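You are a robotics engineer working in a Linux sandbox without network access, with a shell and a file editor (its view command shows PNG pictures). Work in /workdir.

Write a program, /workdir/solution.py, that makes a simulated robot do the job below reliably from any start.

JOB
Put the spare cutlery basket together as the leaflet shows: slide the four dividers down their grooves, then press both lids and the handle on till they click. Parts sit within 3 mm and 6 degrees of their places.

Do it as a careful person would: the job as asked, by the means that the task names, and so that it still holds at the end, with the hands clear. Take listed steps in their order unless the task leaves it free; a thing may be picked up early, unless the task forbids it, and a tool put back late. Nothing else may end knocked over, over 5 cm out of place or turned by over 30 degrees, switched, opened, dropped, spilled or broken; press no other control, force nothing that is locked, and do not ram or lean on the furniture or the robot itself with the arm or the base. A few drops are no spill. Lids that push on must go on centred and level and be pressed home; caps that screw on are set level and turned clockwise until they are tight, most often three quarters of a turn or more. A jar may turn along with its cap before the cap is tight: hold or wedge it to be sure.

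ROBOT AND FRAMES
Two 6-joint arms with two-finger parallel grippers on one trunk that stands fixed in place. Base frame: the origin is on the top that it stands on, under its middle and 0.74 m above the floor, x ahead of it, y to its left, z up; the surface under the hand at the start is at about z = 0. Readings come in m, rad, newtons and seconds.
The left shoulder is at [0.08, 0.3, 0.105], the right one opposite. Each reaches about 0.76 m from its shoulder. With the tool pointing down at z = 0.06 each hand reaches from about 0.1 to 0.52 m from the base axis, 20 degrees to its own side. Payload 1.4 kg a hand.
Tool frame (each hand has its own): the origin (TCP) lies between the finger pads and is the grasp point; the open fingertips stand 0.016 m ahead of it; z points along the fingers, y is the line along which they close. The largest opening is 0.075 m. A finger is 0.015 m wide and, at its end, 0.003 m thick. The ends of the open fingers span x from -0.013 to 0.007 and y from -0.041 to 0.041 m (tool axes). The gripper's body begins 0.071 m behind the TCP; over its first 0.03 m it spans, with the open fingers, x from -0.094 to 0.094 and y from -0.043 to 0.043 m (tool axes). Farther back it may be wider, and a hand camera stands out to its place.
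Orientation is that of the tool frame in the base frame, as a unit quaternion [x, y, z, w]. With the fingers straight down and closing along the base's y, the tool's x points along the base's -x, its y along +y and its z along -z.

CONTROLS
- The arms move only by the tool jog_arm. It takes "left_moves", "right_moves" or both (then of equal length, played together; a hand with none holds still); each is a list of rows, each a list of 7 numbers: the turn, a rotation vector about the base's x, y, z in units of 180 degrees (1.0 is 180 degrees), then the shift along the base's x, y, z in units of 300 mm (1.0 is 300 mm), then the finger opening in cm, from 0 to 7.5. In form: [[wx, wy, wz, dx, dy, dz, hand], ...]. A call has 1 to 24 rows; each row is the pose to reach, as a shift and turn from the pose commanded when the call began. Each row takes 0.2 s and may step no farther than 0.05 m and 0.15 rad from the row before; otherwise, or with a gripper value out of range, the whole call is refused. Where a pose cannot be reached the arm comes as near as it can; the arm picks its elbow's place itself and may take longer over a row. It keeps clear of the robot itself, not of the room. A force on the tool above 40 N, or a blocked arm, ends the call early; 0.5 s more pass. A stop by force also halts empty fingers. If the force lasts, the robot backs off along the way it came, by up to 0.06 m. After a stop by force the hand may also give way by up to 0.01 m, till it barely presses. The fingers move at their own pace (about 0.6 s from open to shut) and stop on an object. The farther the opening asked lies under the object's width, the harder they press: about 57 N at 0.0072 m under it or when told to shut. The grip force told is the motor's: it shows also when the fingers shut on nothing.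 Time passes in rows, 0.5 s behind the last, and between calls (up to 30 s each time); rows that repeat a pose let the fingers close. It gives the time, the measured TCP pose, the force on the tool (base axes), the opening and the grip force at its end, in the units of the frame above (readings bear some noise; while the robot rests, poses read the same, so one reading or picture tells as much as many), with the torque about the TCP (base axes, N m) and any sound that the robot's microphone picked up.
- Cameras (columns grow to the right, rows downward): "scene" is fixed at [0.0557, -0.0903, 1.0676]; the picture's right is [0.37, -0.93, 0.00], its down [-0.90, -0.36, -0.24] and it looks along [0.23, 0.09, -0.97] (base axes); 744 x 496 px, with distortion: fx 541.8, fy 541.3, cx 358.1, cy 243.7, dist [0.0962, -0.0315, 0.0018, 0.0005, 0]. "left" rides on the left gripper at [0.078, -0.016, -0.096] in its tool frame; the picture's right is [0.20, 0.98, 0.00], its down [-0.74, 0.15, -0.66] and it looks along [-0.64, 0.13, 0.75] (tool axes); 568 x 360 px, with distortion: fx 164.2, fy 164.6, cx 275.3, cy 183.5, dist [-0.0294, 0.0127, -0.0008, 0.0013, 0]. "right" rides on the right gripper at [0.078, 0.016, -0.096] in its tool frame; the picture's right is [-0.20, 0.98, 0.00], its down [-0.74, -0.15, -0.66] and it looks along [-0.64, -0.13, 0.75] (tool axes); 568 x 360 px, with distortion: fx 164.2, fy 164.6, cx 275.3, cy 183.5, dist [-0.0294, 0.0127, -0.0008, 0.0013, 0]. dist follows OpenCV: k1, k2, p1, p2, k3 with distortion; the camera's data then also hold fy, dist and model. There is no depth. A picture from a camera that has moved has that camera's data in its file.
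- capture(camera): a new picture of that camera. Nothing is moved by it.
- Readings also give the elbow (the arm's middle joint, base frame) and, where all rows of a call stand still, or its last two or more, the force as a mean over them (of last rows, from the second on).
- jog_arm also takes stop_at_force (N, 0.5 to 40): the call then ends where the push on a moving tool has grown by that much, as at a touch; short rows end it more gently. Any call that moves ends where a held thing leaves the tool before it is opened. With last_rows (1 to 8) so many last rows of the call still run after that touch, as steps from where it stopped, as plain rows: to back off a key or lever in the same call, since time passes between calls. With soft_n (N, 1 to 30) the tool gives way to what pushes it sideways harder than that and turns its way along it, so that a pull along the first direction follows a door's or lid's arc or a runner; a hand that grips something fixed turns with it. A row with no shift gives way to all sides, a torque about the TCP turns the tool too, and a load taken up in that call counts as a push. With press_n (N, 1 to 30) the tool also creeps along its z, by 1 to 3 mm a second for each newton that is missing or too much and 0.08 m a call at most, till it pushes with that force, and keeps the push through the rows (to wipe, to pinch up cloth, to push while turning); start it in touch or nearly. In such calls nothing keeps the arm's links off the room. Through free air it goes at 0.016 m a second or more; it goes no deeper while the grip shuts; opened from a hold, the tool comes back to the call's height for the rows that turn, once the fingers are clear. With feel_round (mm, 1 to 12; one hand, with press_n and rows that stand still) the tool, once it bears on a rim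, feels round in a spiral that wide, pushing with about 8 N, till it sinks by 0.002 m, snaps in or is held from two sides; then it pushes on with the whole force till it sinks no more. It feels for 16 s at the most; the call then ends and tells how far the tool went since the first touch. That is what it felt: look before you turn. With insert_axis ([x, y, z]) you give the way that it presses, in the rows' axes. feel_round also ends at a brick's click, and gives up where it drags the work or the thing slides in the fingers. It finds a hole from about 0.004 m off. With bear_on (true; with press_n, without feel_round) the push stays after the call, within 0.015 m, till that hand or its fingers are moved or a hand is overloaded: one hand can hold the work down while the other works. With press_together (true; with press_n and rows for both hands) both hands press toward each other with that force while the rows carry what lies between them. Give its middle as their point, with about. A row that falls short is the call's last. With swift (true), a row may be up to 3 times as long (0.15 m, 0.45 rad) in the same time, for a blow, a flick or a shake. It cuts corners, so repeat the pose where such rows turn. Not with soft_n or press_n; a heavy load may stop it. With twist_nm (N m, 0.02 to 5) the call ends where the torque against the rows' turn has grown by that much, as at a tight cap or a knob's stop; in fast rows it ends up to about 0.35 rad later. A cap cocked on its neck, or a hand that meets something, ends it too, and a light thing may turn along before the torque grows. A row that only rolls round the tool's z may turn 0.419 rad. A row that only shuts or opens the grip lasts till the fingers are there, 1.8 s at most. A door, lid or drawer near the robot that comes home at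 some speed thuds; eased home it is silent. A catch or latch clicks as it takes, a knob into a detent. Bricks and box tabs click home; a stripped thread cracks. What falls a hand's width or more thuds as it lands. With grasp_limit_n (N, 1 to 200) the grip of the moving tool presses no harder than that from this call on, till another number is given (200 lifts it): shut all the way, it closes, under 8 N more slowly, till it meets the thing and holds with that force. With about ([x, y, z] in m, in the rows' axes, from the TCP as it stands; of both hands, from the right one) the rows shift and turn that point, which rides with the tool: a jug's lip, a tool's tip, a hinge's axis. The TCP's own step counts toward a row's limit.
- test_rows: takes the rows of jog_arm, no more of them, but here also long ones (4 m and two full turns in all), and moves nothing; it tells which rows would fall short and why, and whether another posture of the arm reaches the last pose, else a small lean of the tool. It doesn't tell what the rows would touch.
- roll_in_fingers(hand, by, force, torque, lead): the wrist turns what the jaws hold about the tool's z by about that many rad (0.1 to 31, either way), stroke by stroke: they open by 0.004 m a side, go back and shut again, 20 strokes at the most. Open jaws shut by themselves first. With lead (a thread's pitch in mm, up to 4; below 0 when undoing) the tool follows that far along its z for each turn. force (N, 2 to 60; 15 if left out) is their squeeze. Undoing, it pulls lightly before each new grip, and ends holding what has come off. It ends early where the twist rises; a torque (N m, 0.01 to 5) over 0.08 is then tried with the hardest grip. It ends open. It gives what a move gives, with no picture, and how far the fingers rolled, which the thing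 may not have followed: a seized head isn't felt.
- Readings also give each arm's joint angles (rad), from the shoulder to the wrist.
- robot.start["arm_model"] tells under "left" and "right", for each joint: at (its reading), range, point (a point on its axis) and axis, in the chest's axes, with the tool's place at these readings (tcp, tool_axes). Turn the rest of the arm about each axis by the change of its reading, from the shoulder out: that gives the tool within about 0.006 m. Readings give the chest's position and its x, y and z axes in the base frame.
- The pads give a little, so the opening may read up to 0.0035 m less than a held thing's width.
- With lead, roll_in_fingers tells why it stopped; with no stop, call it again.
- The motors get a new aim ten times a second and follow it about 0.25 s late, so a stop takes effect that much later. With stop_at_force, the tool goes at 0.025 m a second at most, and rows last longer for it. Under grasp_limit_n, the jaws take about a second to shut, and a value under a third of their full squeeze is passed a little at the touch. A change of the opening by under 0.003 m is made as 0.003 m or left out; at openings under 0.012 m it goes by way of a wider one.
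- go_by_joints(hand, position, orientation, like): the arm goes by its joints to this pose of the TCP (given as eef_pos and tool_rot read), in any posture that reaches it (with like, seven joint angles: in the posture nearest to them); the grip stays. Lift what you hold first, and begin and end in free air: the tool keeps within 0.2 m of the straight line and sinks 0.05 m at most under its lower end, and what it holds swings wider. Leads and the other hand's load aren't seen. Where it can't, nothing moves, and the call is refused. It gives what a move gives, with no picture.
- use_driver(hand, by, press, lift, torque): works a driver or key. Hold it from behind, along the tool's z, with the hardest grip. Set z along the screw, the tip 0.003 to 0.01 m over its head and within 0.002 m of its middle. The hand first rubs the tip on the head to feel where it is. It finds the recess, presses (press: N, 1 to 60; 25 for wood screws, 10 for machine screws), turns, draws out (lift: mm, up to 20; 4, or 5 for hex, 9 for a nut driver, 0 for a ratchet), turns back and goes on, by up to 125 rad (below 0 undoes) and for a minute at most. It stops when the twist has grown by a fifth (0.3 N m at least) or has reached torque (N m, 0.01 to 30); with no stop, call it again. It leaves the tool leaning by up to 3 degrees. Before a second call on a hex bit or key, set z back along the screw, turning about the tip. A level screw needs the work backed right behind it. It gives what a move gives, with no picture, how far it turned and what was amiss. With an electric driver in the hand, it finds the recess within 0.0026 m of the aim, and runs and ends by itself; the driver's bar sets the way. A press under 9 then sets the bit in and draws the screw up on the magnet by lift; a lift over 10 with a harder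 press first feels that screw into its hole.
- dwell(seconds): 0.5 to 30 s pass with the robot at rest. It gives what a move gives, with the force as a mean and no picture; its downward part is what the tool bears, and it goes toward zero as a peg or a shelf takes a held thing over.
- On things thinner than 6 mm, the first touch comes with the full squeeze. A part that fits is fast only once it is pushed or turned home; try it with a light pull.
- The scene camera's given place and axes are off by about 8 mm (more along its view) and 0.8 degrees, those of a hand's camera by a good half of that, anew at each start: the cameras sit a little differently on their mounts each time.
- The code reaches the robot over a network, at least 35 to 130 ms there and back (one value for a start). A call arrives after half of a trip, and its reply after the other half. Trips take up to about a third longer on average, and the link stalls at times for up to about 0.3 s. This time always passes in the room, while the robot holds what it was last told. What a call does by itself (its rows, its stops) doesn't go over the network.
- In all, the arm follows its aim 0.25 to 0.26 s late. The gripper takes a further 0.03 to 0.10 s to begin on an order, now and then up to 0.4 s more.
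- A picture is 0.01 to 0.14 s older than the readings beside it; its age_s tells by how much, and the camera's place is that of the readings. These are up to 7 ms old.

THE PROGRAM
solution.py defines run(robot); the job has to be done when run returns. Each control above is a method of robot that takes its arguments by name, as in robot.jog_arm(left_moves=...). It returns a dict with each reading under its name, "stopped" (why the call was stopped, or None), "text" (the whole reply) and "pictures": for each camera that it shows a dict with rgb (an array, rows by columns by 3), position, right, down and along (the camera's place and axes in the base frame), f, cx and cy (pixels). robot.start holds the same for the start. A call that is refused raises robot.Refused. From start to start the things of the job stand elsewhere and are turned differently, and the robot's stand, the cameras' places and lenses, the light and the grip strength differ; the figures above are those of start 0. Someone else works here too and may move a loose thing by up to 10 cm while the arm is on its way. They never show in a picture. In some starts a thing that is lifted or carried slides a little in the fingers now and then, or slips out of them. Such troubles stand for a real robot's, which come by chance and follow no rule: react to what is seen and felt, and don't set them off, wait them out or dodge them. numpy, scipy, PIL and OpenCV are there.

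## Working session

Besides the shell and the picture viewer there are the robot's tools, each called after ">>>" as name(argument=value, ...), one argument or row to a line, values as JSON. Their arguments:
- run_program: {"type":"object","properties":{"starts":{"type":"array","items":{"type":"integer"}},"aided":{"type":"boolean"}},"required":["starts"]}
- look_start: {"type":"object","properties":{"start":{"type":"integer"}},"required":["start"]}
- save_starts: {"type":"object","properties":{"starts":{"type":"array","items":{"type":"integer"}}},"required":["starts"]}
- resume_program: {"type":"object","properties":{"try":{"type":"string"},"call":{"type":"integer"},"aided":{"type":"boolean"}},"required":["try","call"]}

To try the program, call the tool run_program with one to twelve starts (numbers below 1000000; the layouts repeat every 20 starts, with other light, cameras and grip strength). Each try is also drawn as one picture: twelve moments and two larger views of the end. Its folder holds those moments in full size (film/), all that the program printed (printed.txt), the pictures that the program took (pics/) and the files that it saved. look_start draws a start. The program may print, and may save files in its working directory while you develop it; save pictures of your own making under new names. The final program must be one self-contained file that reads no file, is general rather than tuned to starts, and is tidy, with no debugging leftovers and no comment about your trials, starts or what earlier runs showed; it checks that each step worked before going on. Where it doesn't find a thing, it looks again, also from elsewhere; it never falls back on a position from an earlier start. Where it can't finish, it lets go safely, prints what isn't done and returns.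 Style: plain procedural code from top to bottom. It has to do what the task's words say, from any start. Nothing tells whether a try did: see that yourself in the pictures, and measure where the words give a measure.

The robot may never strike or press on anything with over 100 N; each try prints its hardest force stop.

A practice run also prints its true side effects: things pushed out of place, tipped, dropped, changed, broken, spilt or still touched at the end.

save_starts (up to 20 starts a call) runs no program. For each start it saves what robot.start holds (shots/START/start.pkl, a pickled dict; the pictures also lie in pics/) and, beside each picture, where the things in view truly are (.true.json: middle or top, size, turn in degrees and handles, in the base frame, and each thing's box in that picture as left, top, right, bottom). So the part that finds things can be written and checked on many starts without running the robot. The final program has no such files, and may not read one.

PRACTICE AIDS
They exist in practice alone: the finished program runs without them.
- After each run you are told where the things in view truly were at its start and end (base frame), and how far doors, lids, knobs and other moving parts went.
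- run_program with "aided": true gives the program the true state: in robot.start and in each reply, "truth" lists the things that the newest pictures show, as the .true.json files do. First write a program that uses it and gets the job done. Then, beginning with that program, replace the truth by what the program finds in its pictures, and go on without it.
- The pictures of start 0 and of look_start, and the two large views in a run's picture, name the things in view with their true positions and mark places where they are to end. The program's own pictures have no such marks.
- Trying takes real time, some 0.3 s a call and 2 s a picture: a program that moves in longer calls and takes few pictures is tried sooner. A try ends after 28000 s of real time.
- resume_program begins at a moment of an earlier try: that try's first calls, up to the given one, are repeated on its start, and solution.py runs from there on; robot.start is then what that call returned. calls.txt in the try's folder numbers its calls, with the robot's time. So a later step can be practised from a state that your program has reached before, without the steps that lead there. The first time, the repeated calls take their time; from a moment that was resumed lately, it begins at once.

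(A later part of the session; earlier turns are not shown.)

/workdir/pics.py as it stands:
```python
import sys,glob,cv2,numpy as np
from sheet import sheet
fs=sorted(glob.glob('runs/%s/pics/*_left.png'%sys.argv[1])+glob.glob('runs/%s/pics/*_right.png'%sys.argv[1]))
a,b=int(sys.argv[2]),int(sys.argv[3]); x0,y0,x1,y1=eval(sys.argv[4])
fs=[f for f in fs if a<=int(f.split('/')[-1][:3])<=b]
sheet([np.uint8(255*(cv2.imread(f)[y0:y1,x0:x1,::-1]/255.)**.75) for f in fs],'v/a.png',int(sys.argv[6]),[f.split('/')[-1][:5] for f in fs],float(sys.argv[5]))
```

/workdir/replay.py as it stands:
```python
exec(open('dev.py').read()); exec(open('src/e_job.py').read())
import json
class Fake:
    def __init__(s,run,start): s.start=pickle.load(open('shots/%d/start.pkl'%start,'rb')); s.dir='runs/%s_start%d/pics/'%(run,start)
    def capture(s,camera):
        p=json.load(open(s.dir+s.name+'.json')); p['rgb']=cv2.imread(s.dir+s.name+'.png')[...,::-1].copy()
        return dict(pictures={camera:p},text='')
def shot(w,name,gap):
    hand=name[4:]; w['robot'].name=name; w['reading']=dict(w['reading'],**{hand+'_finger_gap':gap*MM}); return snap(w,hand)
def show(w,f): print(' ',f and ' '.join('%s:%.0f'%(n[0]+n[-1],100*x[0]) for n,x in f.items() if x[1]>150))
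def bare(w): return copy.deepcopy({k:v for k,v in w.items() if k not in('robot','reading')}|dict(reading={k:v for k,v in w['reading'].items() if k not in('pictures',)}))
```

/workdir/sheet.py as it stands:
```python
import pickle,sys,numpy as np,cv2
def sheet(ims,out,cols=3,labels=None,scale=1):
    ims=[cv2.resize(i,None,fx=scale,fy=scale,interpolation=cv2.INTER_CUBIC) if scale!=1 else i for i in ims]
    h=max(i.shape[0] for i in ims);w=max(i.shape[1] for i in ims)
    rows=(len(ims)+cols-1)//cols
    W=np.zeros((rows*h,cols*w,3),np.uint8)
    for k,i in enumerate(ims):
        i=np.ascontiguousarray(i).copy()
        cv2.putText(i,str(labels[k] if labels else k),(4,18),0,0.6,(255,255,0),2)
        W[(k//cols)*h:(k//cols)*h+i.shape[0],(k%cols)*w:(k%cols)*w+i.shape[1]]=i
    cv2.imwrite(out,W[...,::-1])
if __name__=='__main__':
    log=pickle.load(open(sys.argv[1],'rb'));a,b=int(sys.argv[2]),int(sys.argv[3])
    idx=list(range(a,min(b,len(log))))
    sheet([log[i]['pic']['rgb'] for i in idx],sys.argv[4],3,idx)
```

View /workdir/runs/028_start911/film.png

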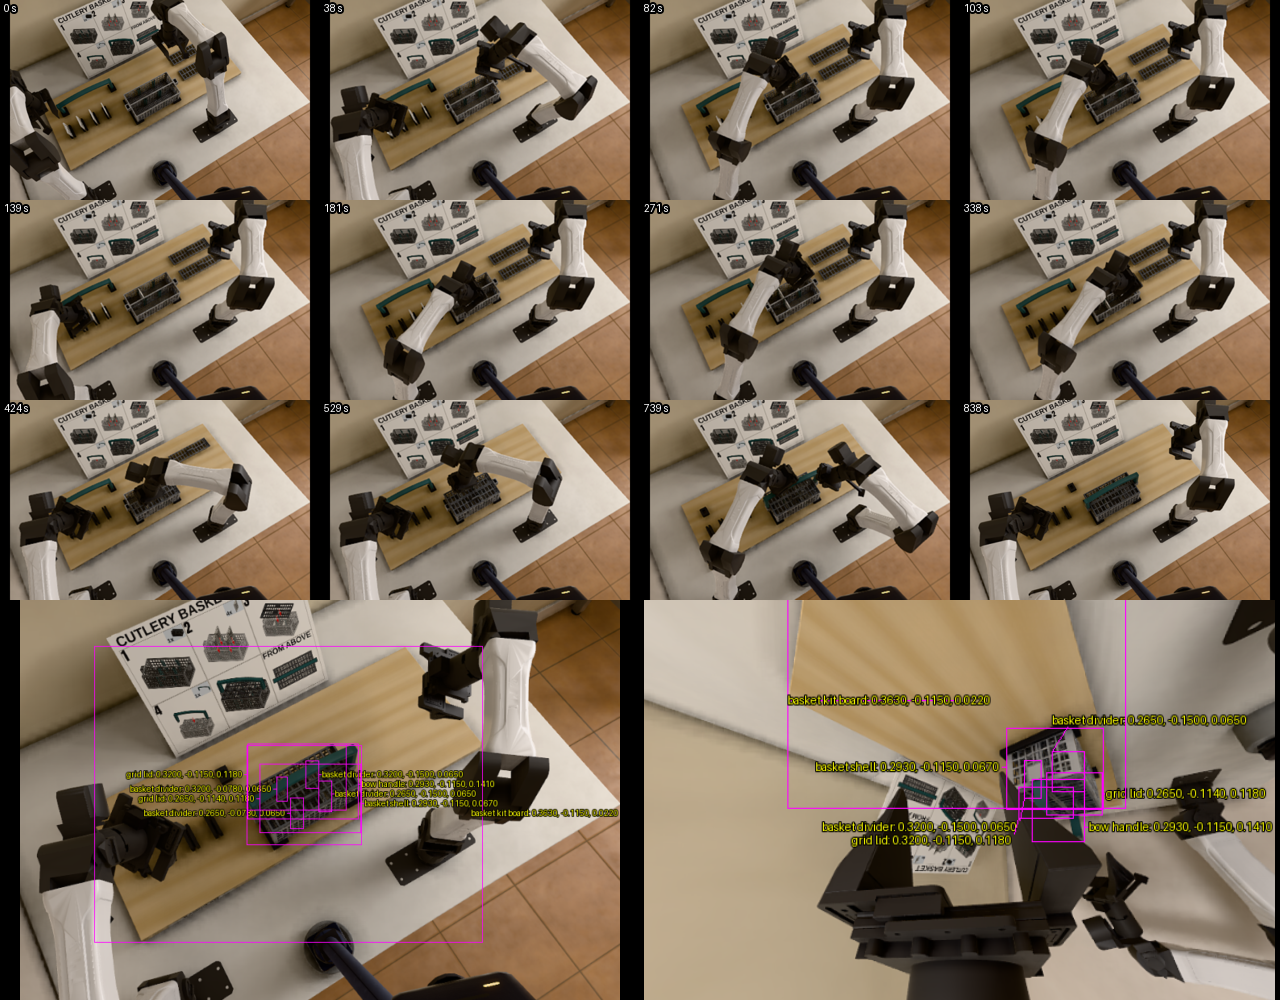

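```bash
cd /workdir && python pics.py 028_start911 329 350 "(60,0,500,330)" 1.0 3; head -5 runs/028_start911/calls.txt; ls runs/028_start911 runs/028_start911/film; grep -h -B8 -A3 "handle snaps" runs/023_start51[2-4]/log.txt | cut -c1-190
```

```text
1 2.8 s jog_arm
2 5.3 s jog_arm
3 8.6 s jog_arm
4 11.9 s jog_arm
5 12.0 s capture
runs/028_start911:
calls.txt
film
film.png
pics
printed.txt
solution.py

runs/028_start911/film:
00_0s.png
01_38s.png
02_82s.png
03_103s.png
04_139s.png
05_181s.png
06_271s.png
07_338s.png
08_424s.png
09_529s.png
10_739s.png
11_838s.png
  l #306 t644 h[1.0 6.8 64.2 1.3 -0.1 0.4] F [1.8 0.1 16.4] gap 17.9 
  l #307 t645 h[1.4 9.9 60.1 2.1 -0.2 0.5] F [1.6 1.3 20.2] gap 17.9 heard: snap 
  l #308 t648 h[0.7 2.1 67.5 0.2 -0.0 0.3] F [1.3 -0.4 3.6] gap 17.9 
   tried 0.83 -> 0.78  look 117 l j [0.1 -0.1 -0.4] s:74 b:71 d2:66 l1:84 l2:81 h:74 h[0.6 0.3 67.8 -0.3 -0.1 0.4] 
   refit handle handle 0.74 -> 0.76/1440 [0.3 -0.4 -0.6 -0.1 0.1 0.1]
   refit handle handle 0.74 -> 0.77/1439 [0.1 -0.4 -0.3 -0.1 0.0 0.1]
   refit handle handle 0.74 -> 0.73/1429 [0.4 -0.6 -1.1 -0.4 0.2 0.2]
   refit handle handle 0.74 -> 0.69/1339 [4.5 -2.7 -0.7 0.0 -2.4 0.3]
  handle snaps 1 21
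  l #310 t657 [-1.0 41.2 158.8] F [1.4 0.6 0.6] gap 45.1 
  l #311 t659 [-0.6 42.3 188.7] F [-1.2 1.1 -2.2] gap 45.1 
   tried 0.83 -> 0.82  look 118 l j [-0.5 -1.1 0.8] s:79 b:71 d2:67 d4:57 l1:88 l2:86 h:77
--
  l #318 t684 h[-6.3 6.4 61.6 1.5 0.8 -0.3] F [-1.7 2.3 15.7] gap 17.6 
  l #319 t686 h[-7.3 6.8 57.3 2.0 1.1 -0.4] F [0.2 0.0 23.0] gap 17.6 heard: snap 
  l #320 t689 h[-0.8 2.0 68.1 0.2 -0.0 0.1] F [-0.6 -0.7 -0.1] gap 17.6 
   tried 0.86 -> 0.85  look 124 l j [-0.3 -0.7 0.5] s:81 b:67 d2:79 d4:77 l1:91 l2:89 h:76 h[-0.4 0.7 68.1 -0.0 -0.1 0.0] 
   refit handle handle 0.76 -> 0.68/1207 [3.0 -3.0 0.2 0.7 -1.7 0.2]
   refit handle handle 0.76 -> 0.73/1209 [2.2 -0.8 -1.2 1.0 -1.1 0.3]
   refit handle handle 0.76 -> 0.70/1252 [1.7 10.1 -11.2 5.9 0.5 1.3]
   refit handle handle 0.76 -> 0.60/1022 [11.2 0.7 -8.2 5.1 -5.6 1.1]
  handle snaps 1 26
  l #322 t699 [-1.4 36.5 178.3] F [0.0 0.0 0.0] gap 44.6 
  l #323 t700 [3.6 27.5 213.0] F [-2.2 3.6 -2.1] gap 44.6 
   tried 0.80 -> 0.81  look 125 l j [-0.9 1.9 -1.1] s:76 b:65 d2:73 d4:46 l1:88 l2:90 h:69
--
  l #270 t565 h[-0.3 7.7 62.7 1.4 0.0 0.3] F [0.1 0.3 17.8] gap 17.8 
  l #271 t567 h[-0.4 10.0 57.3 2.5 0.3 0.4] F [1.4 -1.7 22.7] gap 17.8 heard: snap 
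  l #272 t570 h[1.2 3.4 66.7 0.3 -0.1 0.5] F [-0.7 0.3 -1.3] gap 17.8 
   tried 0.82 -> 0.82  look 99 l j [-1.1 -0.2 0.1] s:83 b:75 d2:69 l1:84 l2:84 h:76 h[0.1 0.4 68.0 -0.4 0.1 0.4] 
   refit handle handle 0.76 -> 0.66/1274 [0.1 -1.5 -0.1 1.0 -0.5 -0.3]
   refit handle handle 0.76 -> 0.60/1208 [1.4 -1.5 -1.5 2.4 -1.3 -0.3]
   refit handle handle 0.76 -> 0.52/1176 [3.5 -2.1 -2.2 1.8 -1.9 0.3]
   refit handle handle 0.76 -> 0.60/1161 [4.7 -3.9 -0.9 -0.1 -2.4 0.4]
  handle snaps 1 26
  l #274 t580 [-0.3 39.8 160.6] F [-1.1 1.1 -2.4] gap 45.1 
  l #275 t581 [-1.0 41.2 191.4] F [-1.9 1.2 -1.3] gap 45.1 
   tried 0.82 -> 0.83  look 100 l j [-0.6 0.3 0.4] s:81 b:73 d2:69 d4:65 l1:89 l2:87 h:79
```

View /workdir/v/a.png

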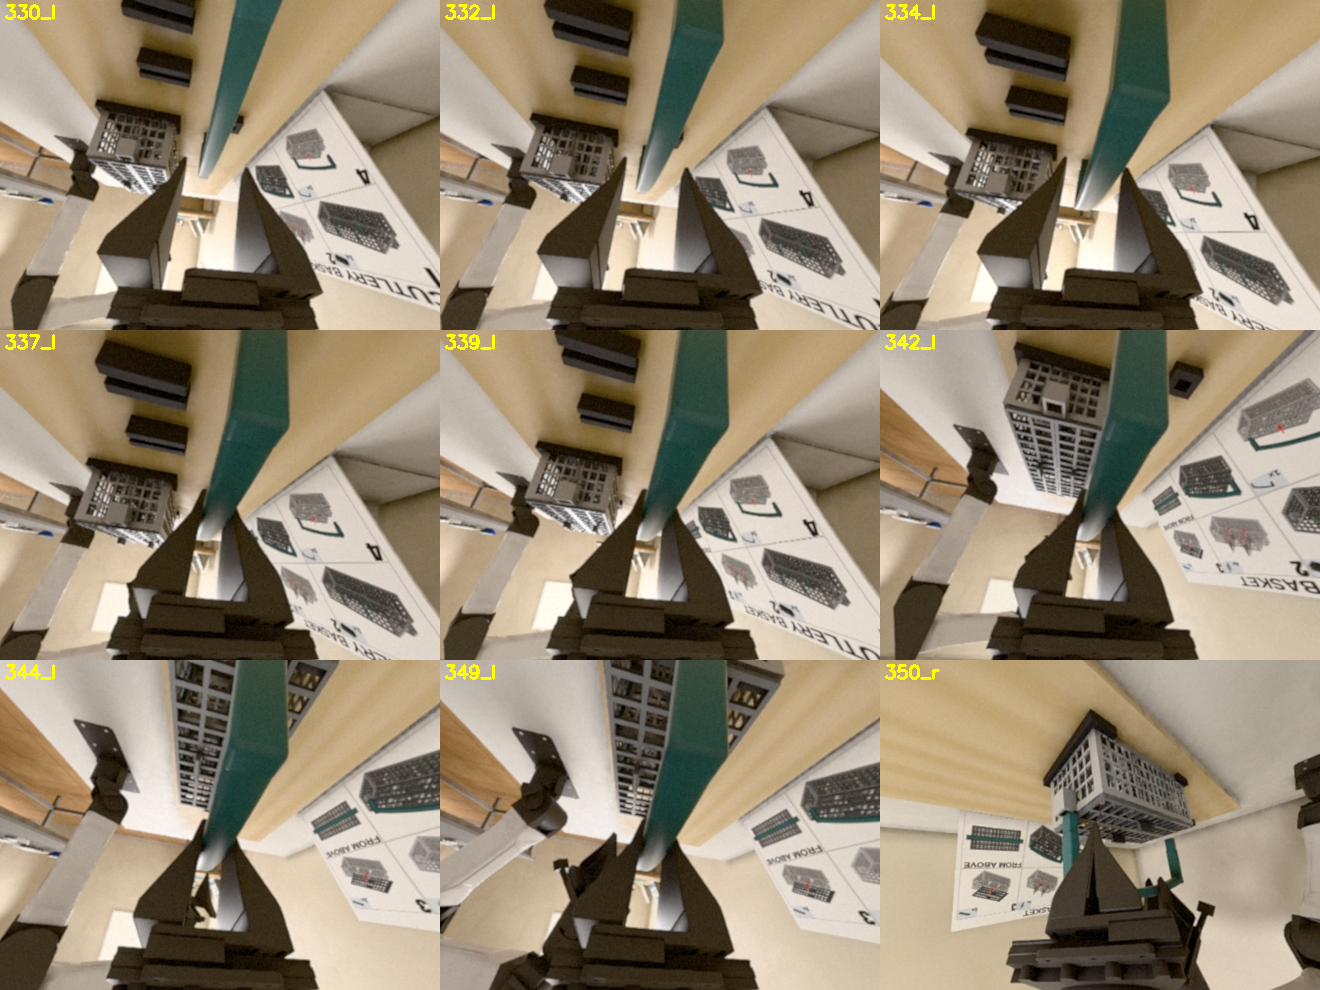

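```bash
cd /workdir && ls runs/028_start911/pics | grep png | tail -10 | tr '\n' ' '; n=$(ls runs/028_start911/pics | grep png | tail -9 | head -1 | cut -c1-3); python pics.py 028_start911 $n 999 "(60,0,500,330)" 1.0 3
```

```text
372_left.png 373_right.png 375_left.png 376_right.png 379_left.png 380_right.png 385_left.png 386_right.png 392_left.png 395_left.png 
```

View /workdir/v/a.png

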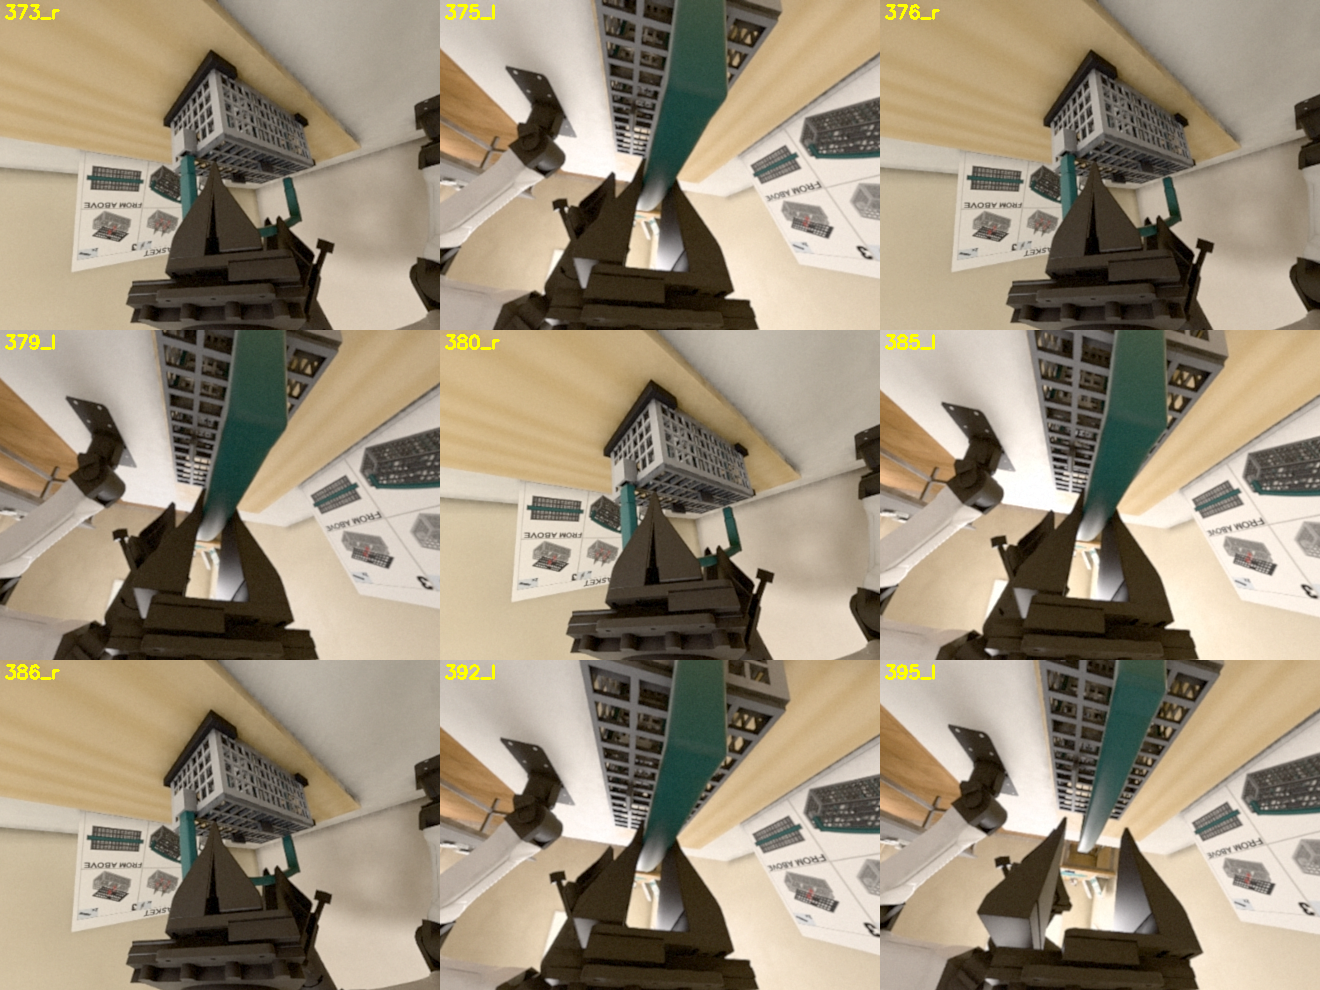

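```bash
cd /workdir && ls runs/028_start911/pics | grep png | awk -F_ '$1>=285 && $1<=332' | tr '\n' ' '; n=$(ls runs/028_start911/pics | grep png | awk -F_ '$1<=330' | tail -12 | head -1 | cut -c1-3); python pics.py 028_start911 $n 330 "(60,0,500,330)" 0.8 4; sed -n 255,285p runs/028_start911/calls.txt | tr '\n' ';'
```

```text
285_right.png 287_right.png 289_right.png 291_right.png 294_right.png 300_right.png 303_right.png 308_left.png 310_left.png 313_left.png 316_left.png 318_left.png 322_left.png 326_left.png 330_left.png 332_left.png 255 524.1 s capture;256 527.1 s jog_arm;257 528.6 s jog_arm;258 530.0 s jog_arm;259 531.9 s jog_arm;260 532.0 s capture;261 535.9 s jog_arm;262 537.4 s jog_arm;263 537.5 s capture;264 543.1 s jog_arm;265 547.3 s jog_arm;266 548.6 s jog_arm;267 551.2 s jog_arm;268 551.3 s capture;269 555.8 s jog_arm;270 556.0 s capture;271 558.9 s jog_arm;272 559.0 s capture;273 563.3 s jog_arm;274 564.7 s jog_arm;275 564.9 s capture;276 571.8 s jog_arm;277 572.0 s capture;278 583.2 s jog_arm;279 584.5 s jog_arm;280 587.6 s jog_arm;281 587.7 s capture;282 592.9 s jog_arm;283 597.2 s jog_arm;284 597.3 s capture;285 628.6 s jog_arm;
```

View /workdir/v/a.png

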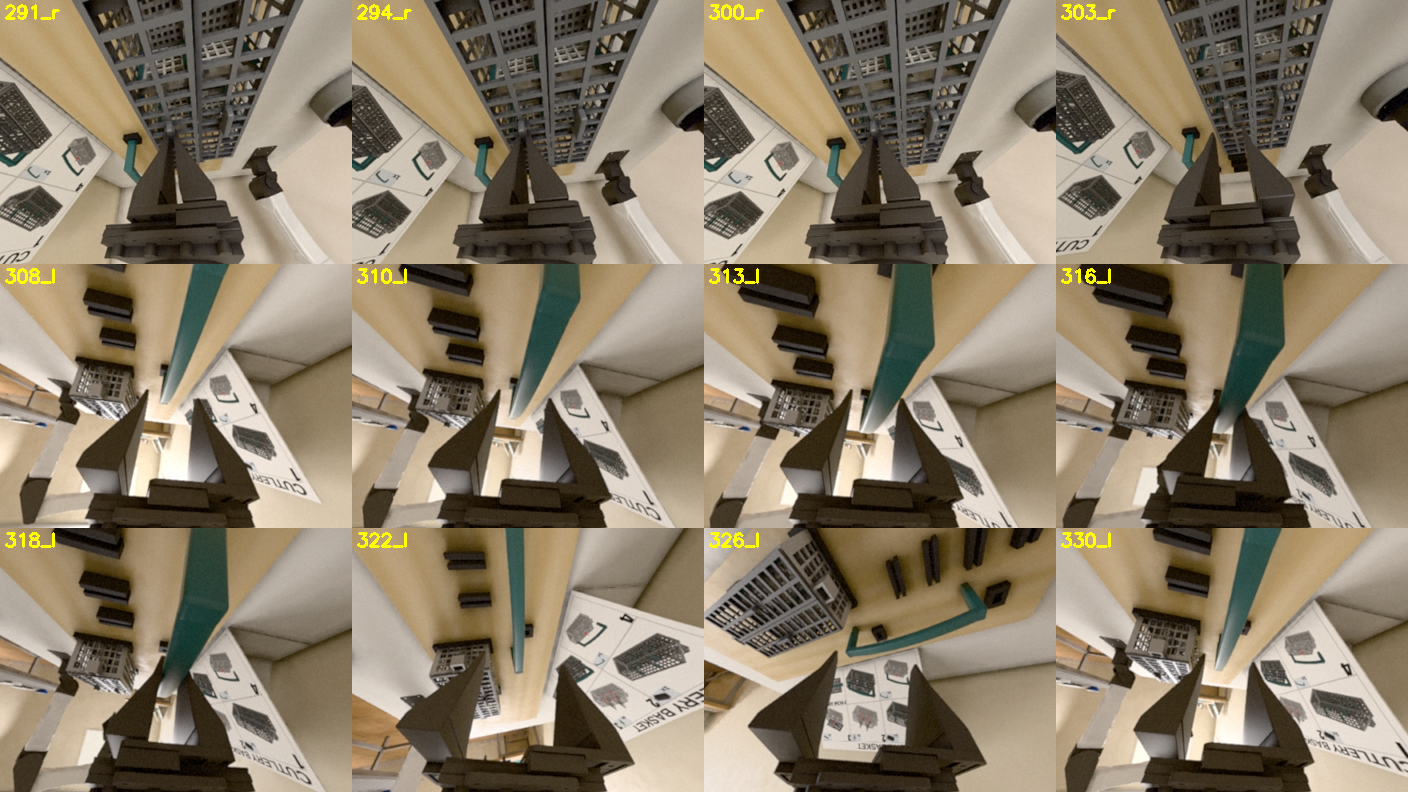

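```bash
cd /workdir && ls runs/028_start939/pics | grep png | tail -110 | sed 's/.png//; s/_left/l/; s/_right/r/' | tr '\n' ' '; echo; tail -190 runs/028_start939/calls.txt | awk '{printf "%s", substr($4,1,1)}'; echo; for r in 019 023; do grep -c "CAUGHT handle" runs/${r}_*/log.txt | grep -v ":0"; done; grep -l "handle: it isn't seen to have" runs/02[1-9]*/printed.txt
```

```text
279r 281r 287r 289r 292r 297r 300r 306l 308l 310l 313l 316l 318l 320l 325l 326r 329l 330r 332l 333r 335l 336r 339l 340r 342l 343r 345l 346r 348l 349r 352l 353r 355l 356r 361l 362r 366l 367r 369l 370r 372l 373r 375l 376r 379l 380r 382l 383r 385l 386r 388l 389r 391l 392r 395l 396r 401l 402r 405l 406r 408l 409r 411l 412r 415l 416r 418l 419r 421l 422r 424l 425r 427l 428r 431l 432r 434l 435r 440l 441r 444l 445r 447l 448r 451l 452r 454l 455r 457l 458r 460l 461r 463l 464r 468l 469r 473l 474r 476l 477r 479l 480r 482l 483r 485l 486r 490l 491r 499l 502l 
jcjcjjcjcjcjcjjjjccjccjccjccjccjccjccjccjccjccjjjjccjjccjccjccjccjccjccjccjccjccjccjjjjccjjccjccjccjccjccjccjccjccjccjccjjjjccjjccjccjccjccjccjccjccjjjccjjccjccjccjccjccjjjccjjjjjjcjjcjjjjjj
runs/019_start219/log.txt:1
runs/023_start512/log.txt:1
runs/023_start519/log.txt:6
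runs/023_start512/printed.txt
runs/023_start519/printed.txt
runs/025_start704/printed.txt
runs/025_start706/printed.txt
runs/027_start819/printed.txt
runs/028_start939/printed.txt
```

>>> save_starts(
  starts=[939,819],
)

```text
shots/939: start.pkl, pics/000_scene.true.json, pics/000_right.true.json, pics/000_left.true.json
shots/819: start.pkl, pics/000_scene.true.json, pics/000_right.true.json, pics/000_left.true.json
```

```bash
cd /workdir && cat > t33.py <<'E'
exec(open('replay.py').read())
d='runs/028_start939/pics/'
ims=[];lab=[]
for l,r in ((355,356),(361,362),(395,396),(401,402),(434,435),(440,441),(463,464),(468,469),(485,486),(490,491)):
    im=cv2.imread(d+'%d_right.png'%r)[40:220,200:420,::-1]
    ims.append(np.uint8(255*(im/255.)**.75)); lab.append('%dr'%r)
sheet(ims,'v/a.png',4,lab,1.7)
E
python t33.py
```

```text
(no output)
```

View /workdir/v/a.png

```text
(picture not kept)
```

```bash
cd /workdir; cmp solution.py final_027.py && echo same; grep -h "CAUGHT handle" runs/019_start219/log.txt runs/023_start51[29]/log.txt; awk '/handle hold/{f=1} f' runs/019_start219/log.txt | grep -v refit | cut -c1-175 | sed -n '1,75p'
```

```text
same
CAUGHT handle [[1.6, -1.6, 26.7], [1.7, -1.7, 22.0]]
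CAUGHT handle [[1.9, -2.6, 27.6], [0.9, -2.7, 21.4]]
CAUGHT handle [[-0.7, -0.2, 26.3], [-0.2, -0.2, 26.5]]
CAUGHT handle [[-1.1, -3.0, 27.2], [0.6, -3.0, 24.5]]
CAUGHT handle [[3.1, -0.5, 27.8], [3.3, -0.5, 25.8]]
CAUGHT handle [[-1.6, 2.4, 21.8], [-1.2, 2.4, 25.7]]
CAUGHT handle [[1.5, 2.4, 22.1], [1.1, 2.4, 24.8]]
CAUGHT handle [[2.9, 0.4, 23.9], [1.7, 0.4, 24.8]]
  handle hold left [0.0 40.0 99.5 107.9 107.9 -33.0] 34 18
  r #217 t558 [34.1 -2.1 143.3] F [1.2 0.2 0.6] gap 30.0 
  r #218 t562 [-0.4 -310.1 177.5] F [-1.3 1.0 -1.5] gap 74.5 
  l #219 t564 [-2.4 308.5 177.4] F [2.5 0.7 3.4] gap 74.5 
  l #220 t566 [139.1 283.4 148.9] F [-2.9 -0.3 -2.0] gap 46.5 
   tried 0.76 0.79 -> 0.80  look 76 l j [-0.5 0.5 -2.8] s:71 b:84 l1:85 l2:79 h:91
  l #222 t571 [141.5 281.6 124.1] F [-0.2 0.2 0.6] gap 46.5 
   tried 0.81 -> 0.79  look 77 l j [0.3 0.4 0.4] s:68 b:85 l1:80 l2:81 h:86
  l #224 t574 [143.6 281.4 99.5] F [1.5 0.4 1.0] gap 46.5 
   tried 0.82 -> 0.78  look 78 l j [-0.2 -0.0 -0.2] s:70 b:85 l1:75 l2:81 h:76
  l #226 t580 [143.1 281.9 97.4] F [-1.7 -0.3 -0.2] gap 46.5 
  l #227 t581 [143.3 281.8 97.4] F [-0.7 -1.0 1.0] gap 17.9 
   tried 0.80 -> 0.81  look 79 l j [-0.3 0.2 -0.1] s:72 b:87 l1:78 l2:84 h:86 h[144.6 241.7 0.6 -0.4 -0.6 0.6] 
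  l #229 t584 h[142.9 242.2 31.4 -0.4 -0.5 0.5] F [-2.7 0.2 -1.6] gap 17.9 
   tried 0.76 0.79 -> 0.81  look 80 l j [-0.1 0.4 -0.3] s:76 b:87 l1:80 l2:84 h:85 h[143.7 241.7 32.2 -0.4 -0.6 0.7] 
  l #231 t591 h[73.4 119.6 116.2 -1.0 -1.7 1.4] F [0.3 0.2 -0.6] gap 17.9 
   tried 0.81 -> 0.84  look 81 l j [-0.2 0.6 0.1] s:81 b:71 l1:91 l2:92 h:85 h[73.7 118.0 117.1 -1.3 -1.8 1.0] 
  l #233 t596 h[-4.1 3.1 115.9 0.2 0.3 -0.2] F [0.0 1.5 -1.4] gap 17.9 
   tried 0.86 -> 0.83  look 82 l j [-0.2 -0.6 1.8] s:86 b:69 d2:51 d4:70 l1:92 l2:89 h:84 h[-4.1 1.3 115.0 0.3 -0.0 -0.1] 
  r #235 t606 [-0.3 -309.8 177.0] F [1.3 -1.0 1.5] gap 74.5 
  r #236 t609 [-54.8 -123.2 142.7] F [1.2 0.3 1.8] gap 0.0 
  r #237 t610 [-54.7 -124.3 141.1] F [0.6 0.3 1.4] gap 0.0 
  l #238 t612 h[-2.9 1.8 97.4 0.7 0.5 0.2] F [0.9 -1.7 -0.6] gap 17.9 
   tried 0.85 -> 0.84  look 83 l j [-1.0 -1.1 0.4] s:83 b:71 d2:63 d4:76 l1:92 l2:87 h:86 h[-4.4 0.5 98.1 1.0 0.7 -0.1] 
   tried 0.73 0.80 -> 0.82  look 84 r j [0.9 0.1 -2.1] s:84 b:74 l1:84 l2:89 h:86 h[-4.0 0.3 97.9 1.1 0.7 -0.0] 
  l #241 t618 h[-1.1 1.0 92.8 0.4 0.2 0.1] F [2.3 -2.6 1.5] gap 17.9 
   tried 0.86 -> 0.84  look 85 l j [0.2 -0.2 -0.4] s:85 b:71 d2:59 d4:74 l1:92 l2:84 h:85 h[-1.6 0.3 93.8 0.3 0.0 -0.1] 
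   tried 0.80 -> 0.82  look 86 r j [-0.0 0.0 0.0] s:84 b:75 l1:84 l2:89 h:86 h[-1.3 0.2 93.5 0.4 0.0 0.0] 
  l #244 t623 h[-0.7 0.7 93.8 0.1 0.4 0.1] F [0.7 -2.0 -0.9] gap 17.9 
   tried 0.86 -> 0.84  look 87 l j [0.3 0.4 -0.2] s:81 b:72 d2:63 d4:65 l1:92 l2:86 h:84 h[-0.4 0.0 94.6 -0.1 0.2 0.1] 
   tried 0.79 -> 0.82  look 88 r j [-0.0 0.0 0.0] s:84 b:76 l1:85 l2:89 h:88 h[-0.2 0.1 94.3 0.0 0.2 0.2] 
  l #247 t627 h[1.1 -0.9 90.1 -0.4 -0.2 -0.1] F [1.8 -1.7 2.3] gap 17.9 
  l #248 t628 h[0.6 -1.3 90.2 -0.5 -0.4 -0.1] F [2.0 -1.4 3.0] gap 17.9 
  l #249 t630 h[1.1 -1.7 91.2 -1.3 -1.0 -0.1] F [1.8 -1.1 6.5] gap 17.9 
   tried 0.87 -> 0.85  look 89 l j [0.3 0.3 -0.9] s:80 b:74 d2:72 d4:79 l1:91 l2:87 h:85 h[1.6 -1.8 92.7 -1.4 -1.3 -0.1] 
   tried 0.80 -> 0.82  look 90 r j [-0.0 -0.0 0.0] s:83 b:76 l1:84 l2:89 h:90 h[1.7 -1.6 92.4 -1.2 -1.2 -0.0] 
CAUGHT handle [[1.6, -1.6, 26.7], [1.7, -1.7, 22.0]]
  l #252 t634 h[0.0 0.8 95.3 -0.8 -0.9 -0.0] F [-2.7 2.7 -2.2] gap 17.9 
  l #253 t636 h[-1.2 2.2 99.9 0.1 -0.1 -0.0] F [-1.4 1.7 -1.5] gap 17.9 
   tried 0.87 -> 0.85  look 91 l j [-0.0 0.1 0.5] s:87 b:74 d2:64 d4:69 l1:92 l2:88 h:84 h[-1.1 1.6 100.4 0.2 -0.1 -0.0] 
   tried 0.80 -> 0.82  look 92 r j [-0.0 -0.0 -0.0] s:83 b:77 l1:85 l2:89 h:89 h[-0.8 1.6 100.0 0.4 -0.0 0.1] 
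  l #256 t640 h[-0.3 2.0 95.0 0.6 0.2 0.2] F [0.9 -0.9 0.5] gap 17.9 
   tried 0.85 -> 0.84  look 93 l j [0.1 -0.3 0.2] s:82 b:71 d2:64 d4:60 l1:92 l2:87 h:84 h[-0.7 1.1 95.9 0.4 0.1 0.0] 
   tried 0.80 -> 0.82  look 94 r j [-0.0 -0.0 0.0] s:83 b:77 l1:85 l2:89 h:90 h[-0.6 1.2 95.7 0.6 0.2 0.1] 
  l #259 t644 h[-0.1 0.7 90.5 0.4 0.1 0.0] F [2.4 -1.1 0.5] gap 17.9 
   tried 0.86 -> 0.85  look 95 l j [0.3 0.4 -0.3] s:86 b:72 d2:66 d4:81 l1:92 l2:85 h:85 h[0.0 0.1 91.6 0.3 0.1 0.1] 
   tried 0.80 -> 0.83  look 96 r j [-0.0 -0.0 0.0] s:84 b:77 l1:86 l2:89 h:91 h[0.1 0.2 91.3 0.5 0.2 0.1] 
  l #262 t649 h[-1.2 0.1 91.7 0.2 0.4 0.1] F [0.5 -0.8 -1.1] gap 17.9 
   tried 0.87 -> 0.84  look 97 l j [0.1 -0.1 0.0] s:83 b:73 d2:60 d4:71 l1:92 l2:85 h:84 h[-1.2 -0.8 92.7 0.1 0.3 -0.0] 
   tried 0.80 -> 0.83  look 98 r j [-0.0 -0.0 0.0] s:84 b:77 l1:85 l2:89 h:89 h[-1.0 -0.8 92.3 0.3 0.3 0.1] 
  l #265 t657 h[0.2 -0.3 95.1 -0.1 -0.0 -0.0] F [0.0 -0.3 -1.5] gap 17.9 
   tried 0.87 -> 0.85  look 99 l j [-0.3 -0.4 -0.0] s:84 b:74 d2:71 d4:68 l1:92 l2:89 h:85 h[-0.2 -1.5 96.3 -0.2 -0.3 -0.1] 
   tried 0.80 -> 0.82  look 100 r j [-0.0 -0.0 -0.1] s:83 b:76 l1:84 l2:90 h:89 h[-0.0 -1.4 96.1 -0.1 -0.2 -0.1] 
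  l #268 t662 h[0.1 -0.6 95.4 -0.1 -0.1 -0.1] F [-0.2 0.1 -1.2] gap 17.9 
   tried 0.87 -> 0.85  look 101 l j [-0.0 -0.0 -0.0] s:85 b:73 d2:72 d4:63 l1:91 l2:89 h:85 h[0.0 -1.5 96.2 -0.1 -0.2 -0.1] 
   tried 0.80 -> 0.82  look 102 r j [-0.0 -0.0 0.0] s:83 b:77 l1:85 l2:90 h:90 h[0.1 -1.4 96.2 -0.1 -0.2 -0.1] 
  l #271 t666 h[0.2 -0.6 95.3 -0.1 -0.1 -0.1] F [-0.4 0.9 -0.6] gap 17.9 
   tried 0.86 -> 0.85  look 103 l j [-0.0 -0.0 -0.0] s:82 b:72 d2:72 d4:65 l1:91 l2:88 h:85 h[0.2 -1.6 96.2 -0.1 -0.2 -0.1] 
   tried 0.80 -> 0.82  look 104 r j [-0.0 -0.0 0.0] s:83 b:77 l1:85 l2:90 h:91 h[0.2 -1.6 96.2 -0.1 -0.2 -0.1] 
  l #274 t670 h[0.8 -0.4 95.6 -0.2 -0.1 0.0] F [-0.5 -1.2 -0.3] gap 17.9 
   tried 0.86 -> 0.85  look 105 l j [-0.4 -0.5 0.2] s:83 b:72 d2:71 d4:66 l1:92 l2:89 h:85 h[0.0 -1.6 96.4 -0.2 -0.2 -0.1] 
   tried 0.80 -> 0.82  look 106 r j [-0.0 -0.0 0.0] s:83 b:76 l1:85 l2:90 h:90 h[0.1 -1.5 96.2 -0.1 -0.2 -0.1] 
  l #277 t674 h[0.2 -0.8 95.6 -0.1 -0.1 -0.1] F [0.5 -0.6 -0.4] gap 17.9 
   tried 0.86 -> 0.85  look 107 l j [0.0 -0.3 -0.1] s:83 b:72 d2:70 d4:66 l1:92 l2:89 h:84 h[0.0 -1.6 96.5 -0.2 -0.2 -0.1] 
   tried 0.81 -> 0.82  look 108 r j [-0.0 -0.0 0.0] s:83 b:77 l1:85 l2:90 h:90 h[0.1 -1.5 96.2 -0.1 -0.1 -0.1] 
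  l #280 t678 h[0.2 -0.4 95.5 -0.1 -0.1 -0.1] F [0.8 -0.5 1.2] gap 17.9 
   tried 0.87 -> 0.86  look 109 l j [-0.0 -0.2 0.0] s:85 b:72 d2:71 d4:75 l1:92 l2:90 h:85 h[0.1 -1.3 96.4 -0.2 -0.1 -0.1] 
   tried 0.81 -> 0.82  look 110 r j [-0.0 -0.0 0.0] s:83 b:76 l1:85 l2:90 h:90 h[0.3 -1.3 96.2 -0.1 -0.1 -0.0] 
  l #283 t683 h[-0.4 0.3 93.3 0.0 0.2 0.0] F [0.2 -1.3 -0.5] gap 17.9 
  l #284 t684 h[-0.1 0.1 88.0 0.2 0.3 -0.0] F [2.1 -2.2 1.9] gap 17.9 
  l #285 t685 h[-0.2 -0.0 86.0 -0.1 -0.0 -0.0] F [1.8 -1.8 1.6] gap 17.9 
  l #286 t686 h[-0.0 0.0 79.4 -0.1 0.1 0.1] F [1.1 -1.4 1.1] gap 17.9 
   tried 0.88 -> 0.86  look 111 l j [0.7 0.2 -0.4] s:81 b:78 d2:75 d4:80 l1:93 l2:80 h:83 h[-0.0 -0.8 79.9 -0.3 0.2 0.3] 
   tried 0.81 -> 0.83  look 112 r j [0.0 -0.0 -0.0] s:85 b:77 l1:84 l2:90 h:91 h[-0.0 -0.7 79.8 -0.2 0.2 0.2] 
  l #289 t697 h[-0.3 2.6 67.9 0.5 0.1 0.2] F [2.6 -1.4 7.7] gap 17.9 
```

```bash
cd /workdir && cmp solution.py runs/028_start939/solution.py && cmp solution.py runs/027_start803/solution.py && echo "identical to the tried file"; python lint.py; grep -n -E "^import|^from|print\(|open\(|truth|DEV" solution.py; for m in "shifted in" "lifted again" "slipped out" "isn't where" "Not done"; do echo "$m: $(grep -l "$m" runs/02[78]_*/printed.txt | wc -l)"; done
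```

```text
identical to the tried file
unused top ['run']
long []
1470 lines
1:import cv2
2:import numpy as np
3:from scipy.spatial.transform import Rotation
1197:        print(f"{name}: it has shifted in the fingers")
1354:        print(f"{name}: it isn't seen to have gone in, so it is lifted again")
1449:                print(f"{name}: it is nowhere to be seen")
1452:            print(f"{name}: {setback}")
1462:        print("The kit wasn't found; nothing is done.")
1466:            print("Not done:", ", ".join(PARTS[PARTS.index(name):]))
shifted in: 5
lifted again: 8
slipped out: 1
isn't where: 1
Not done: 0
```

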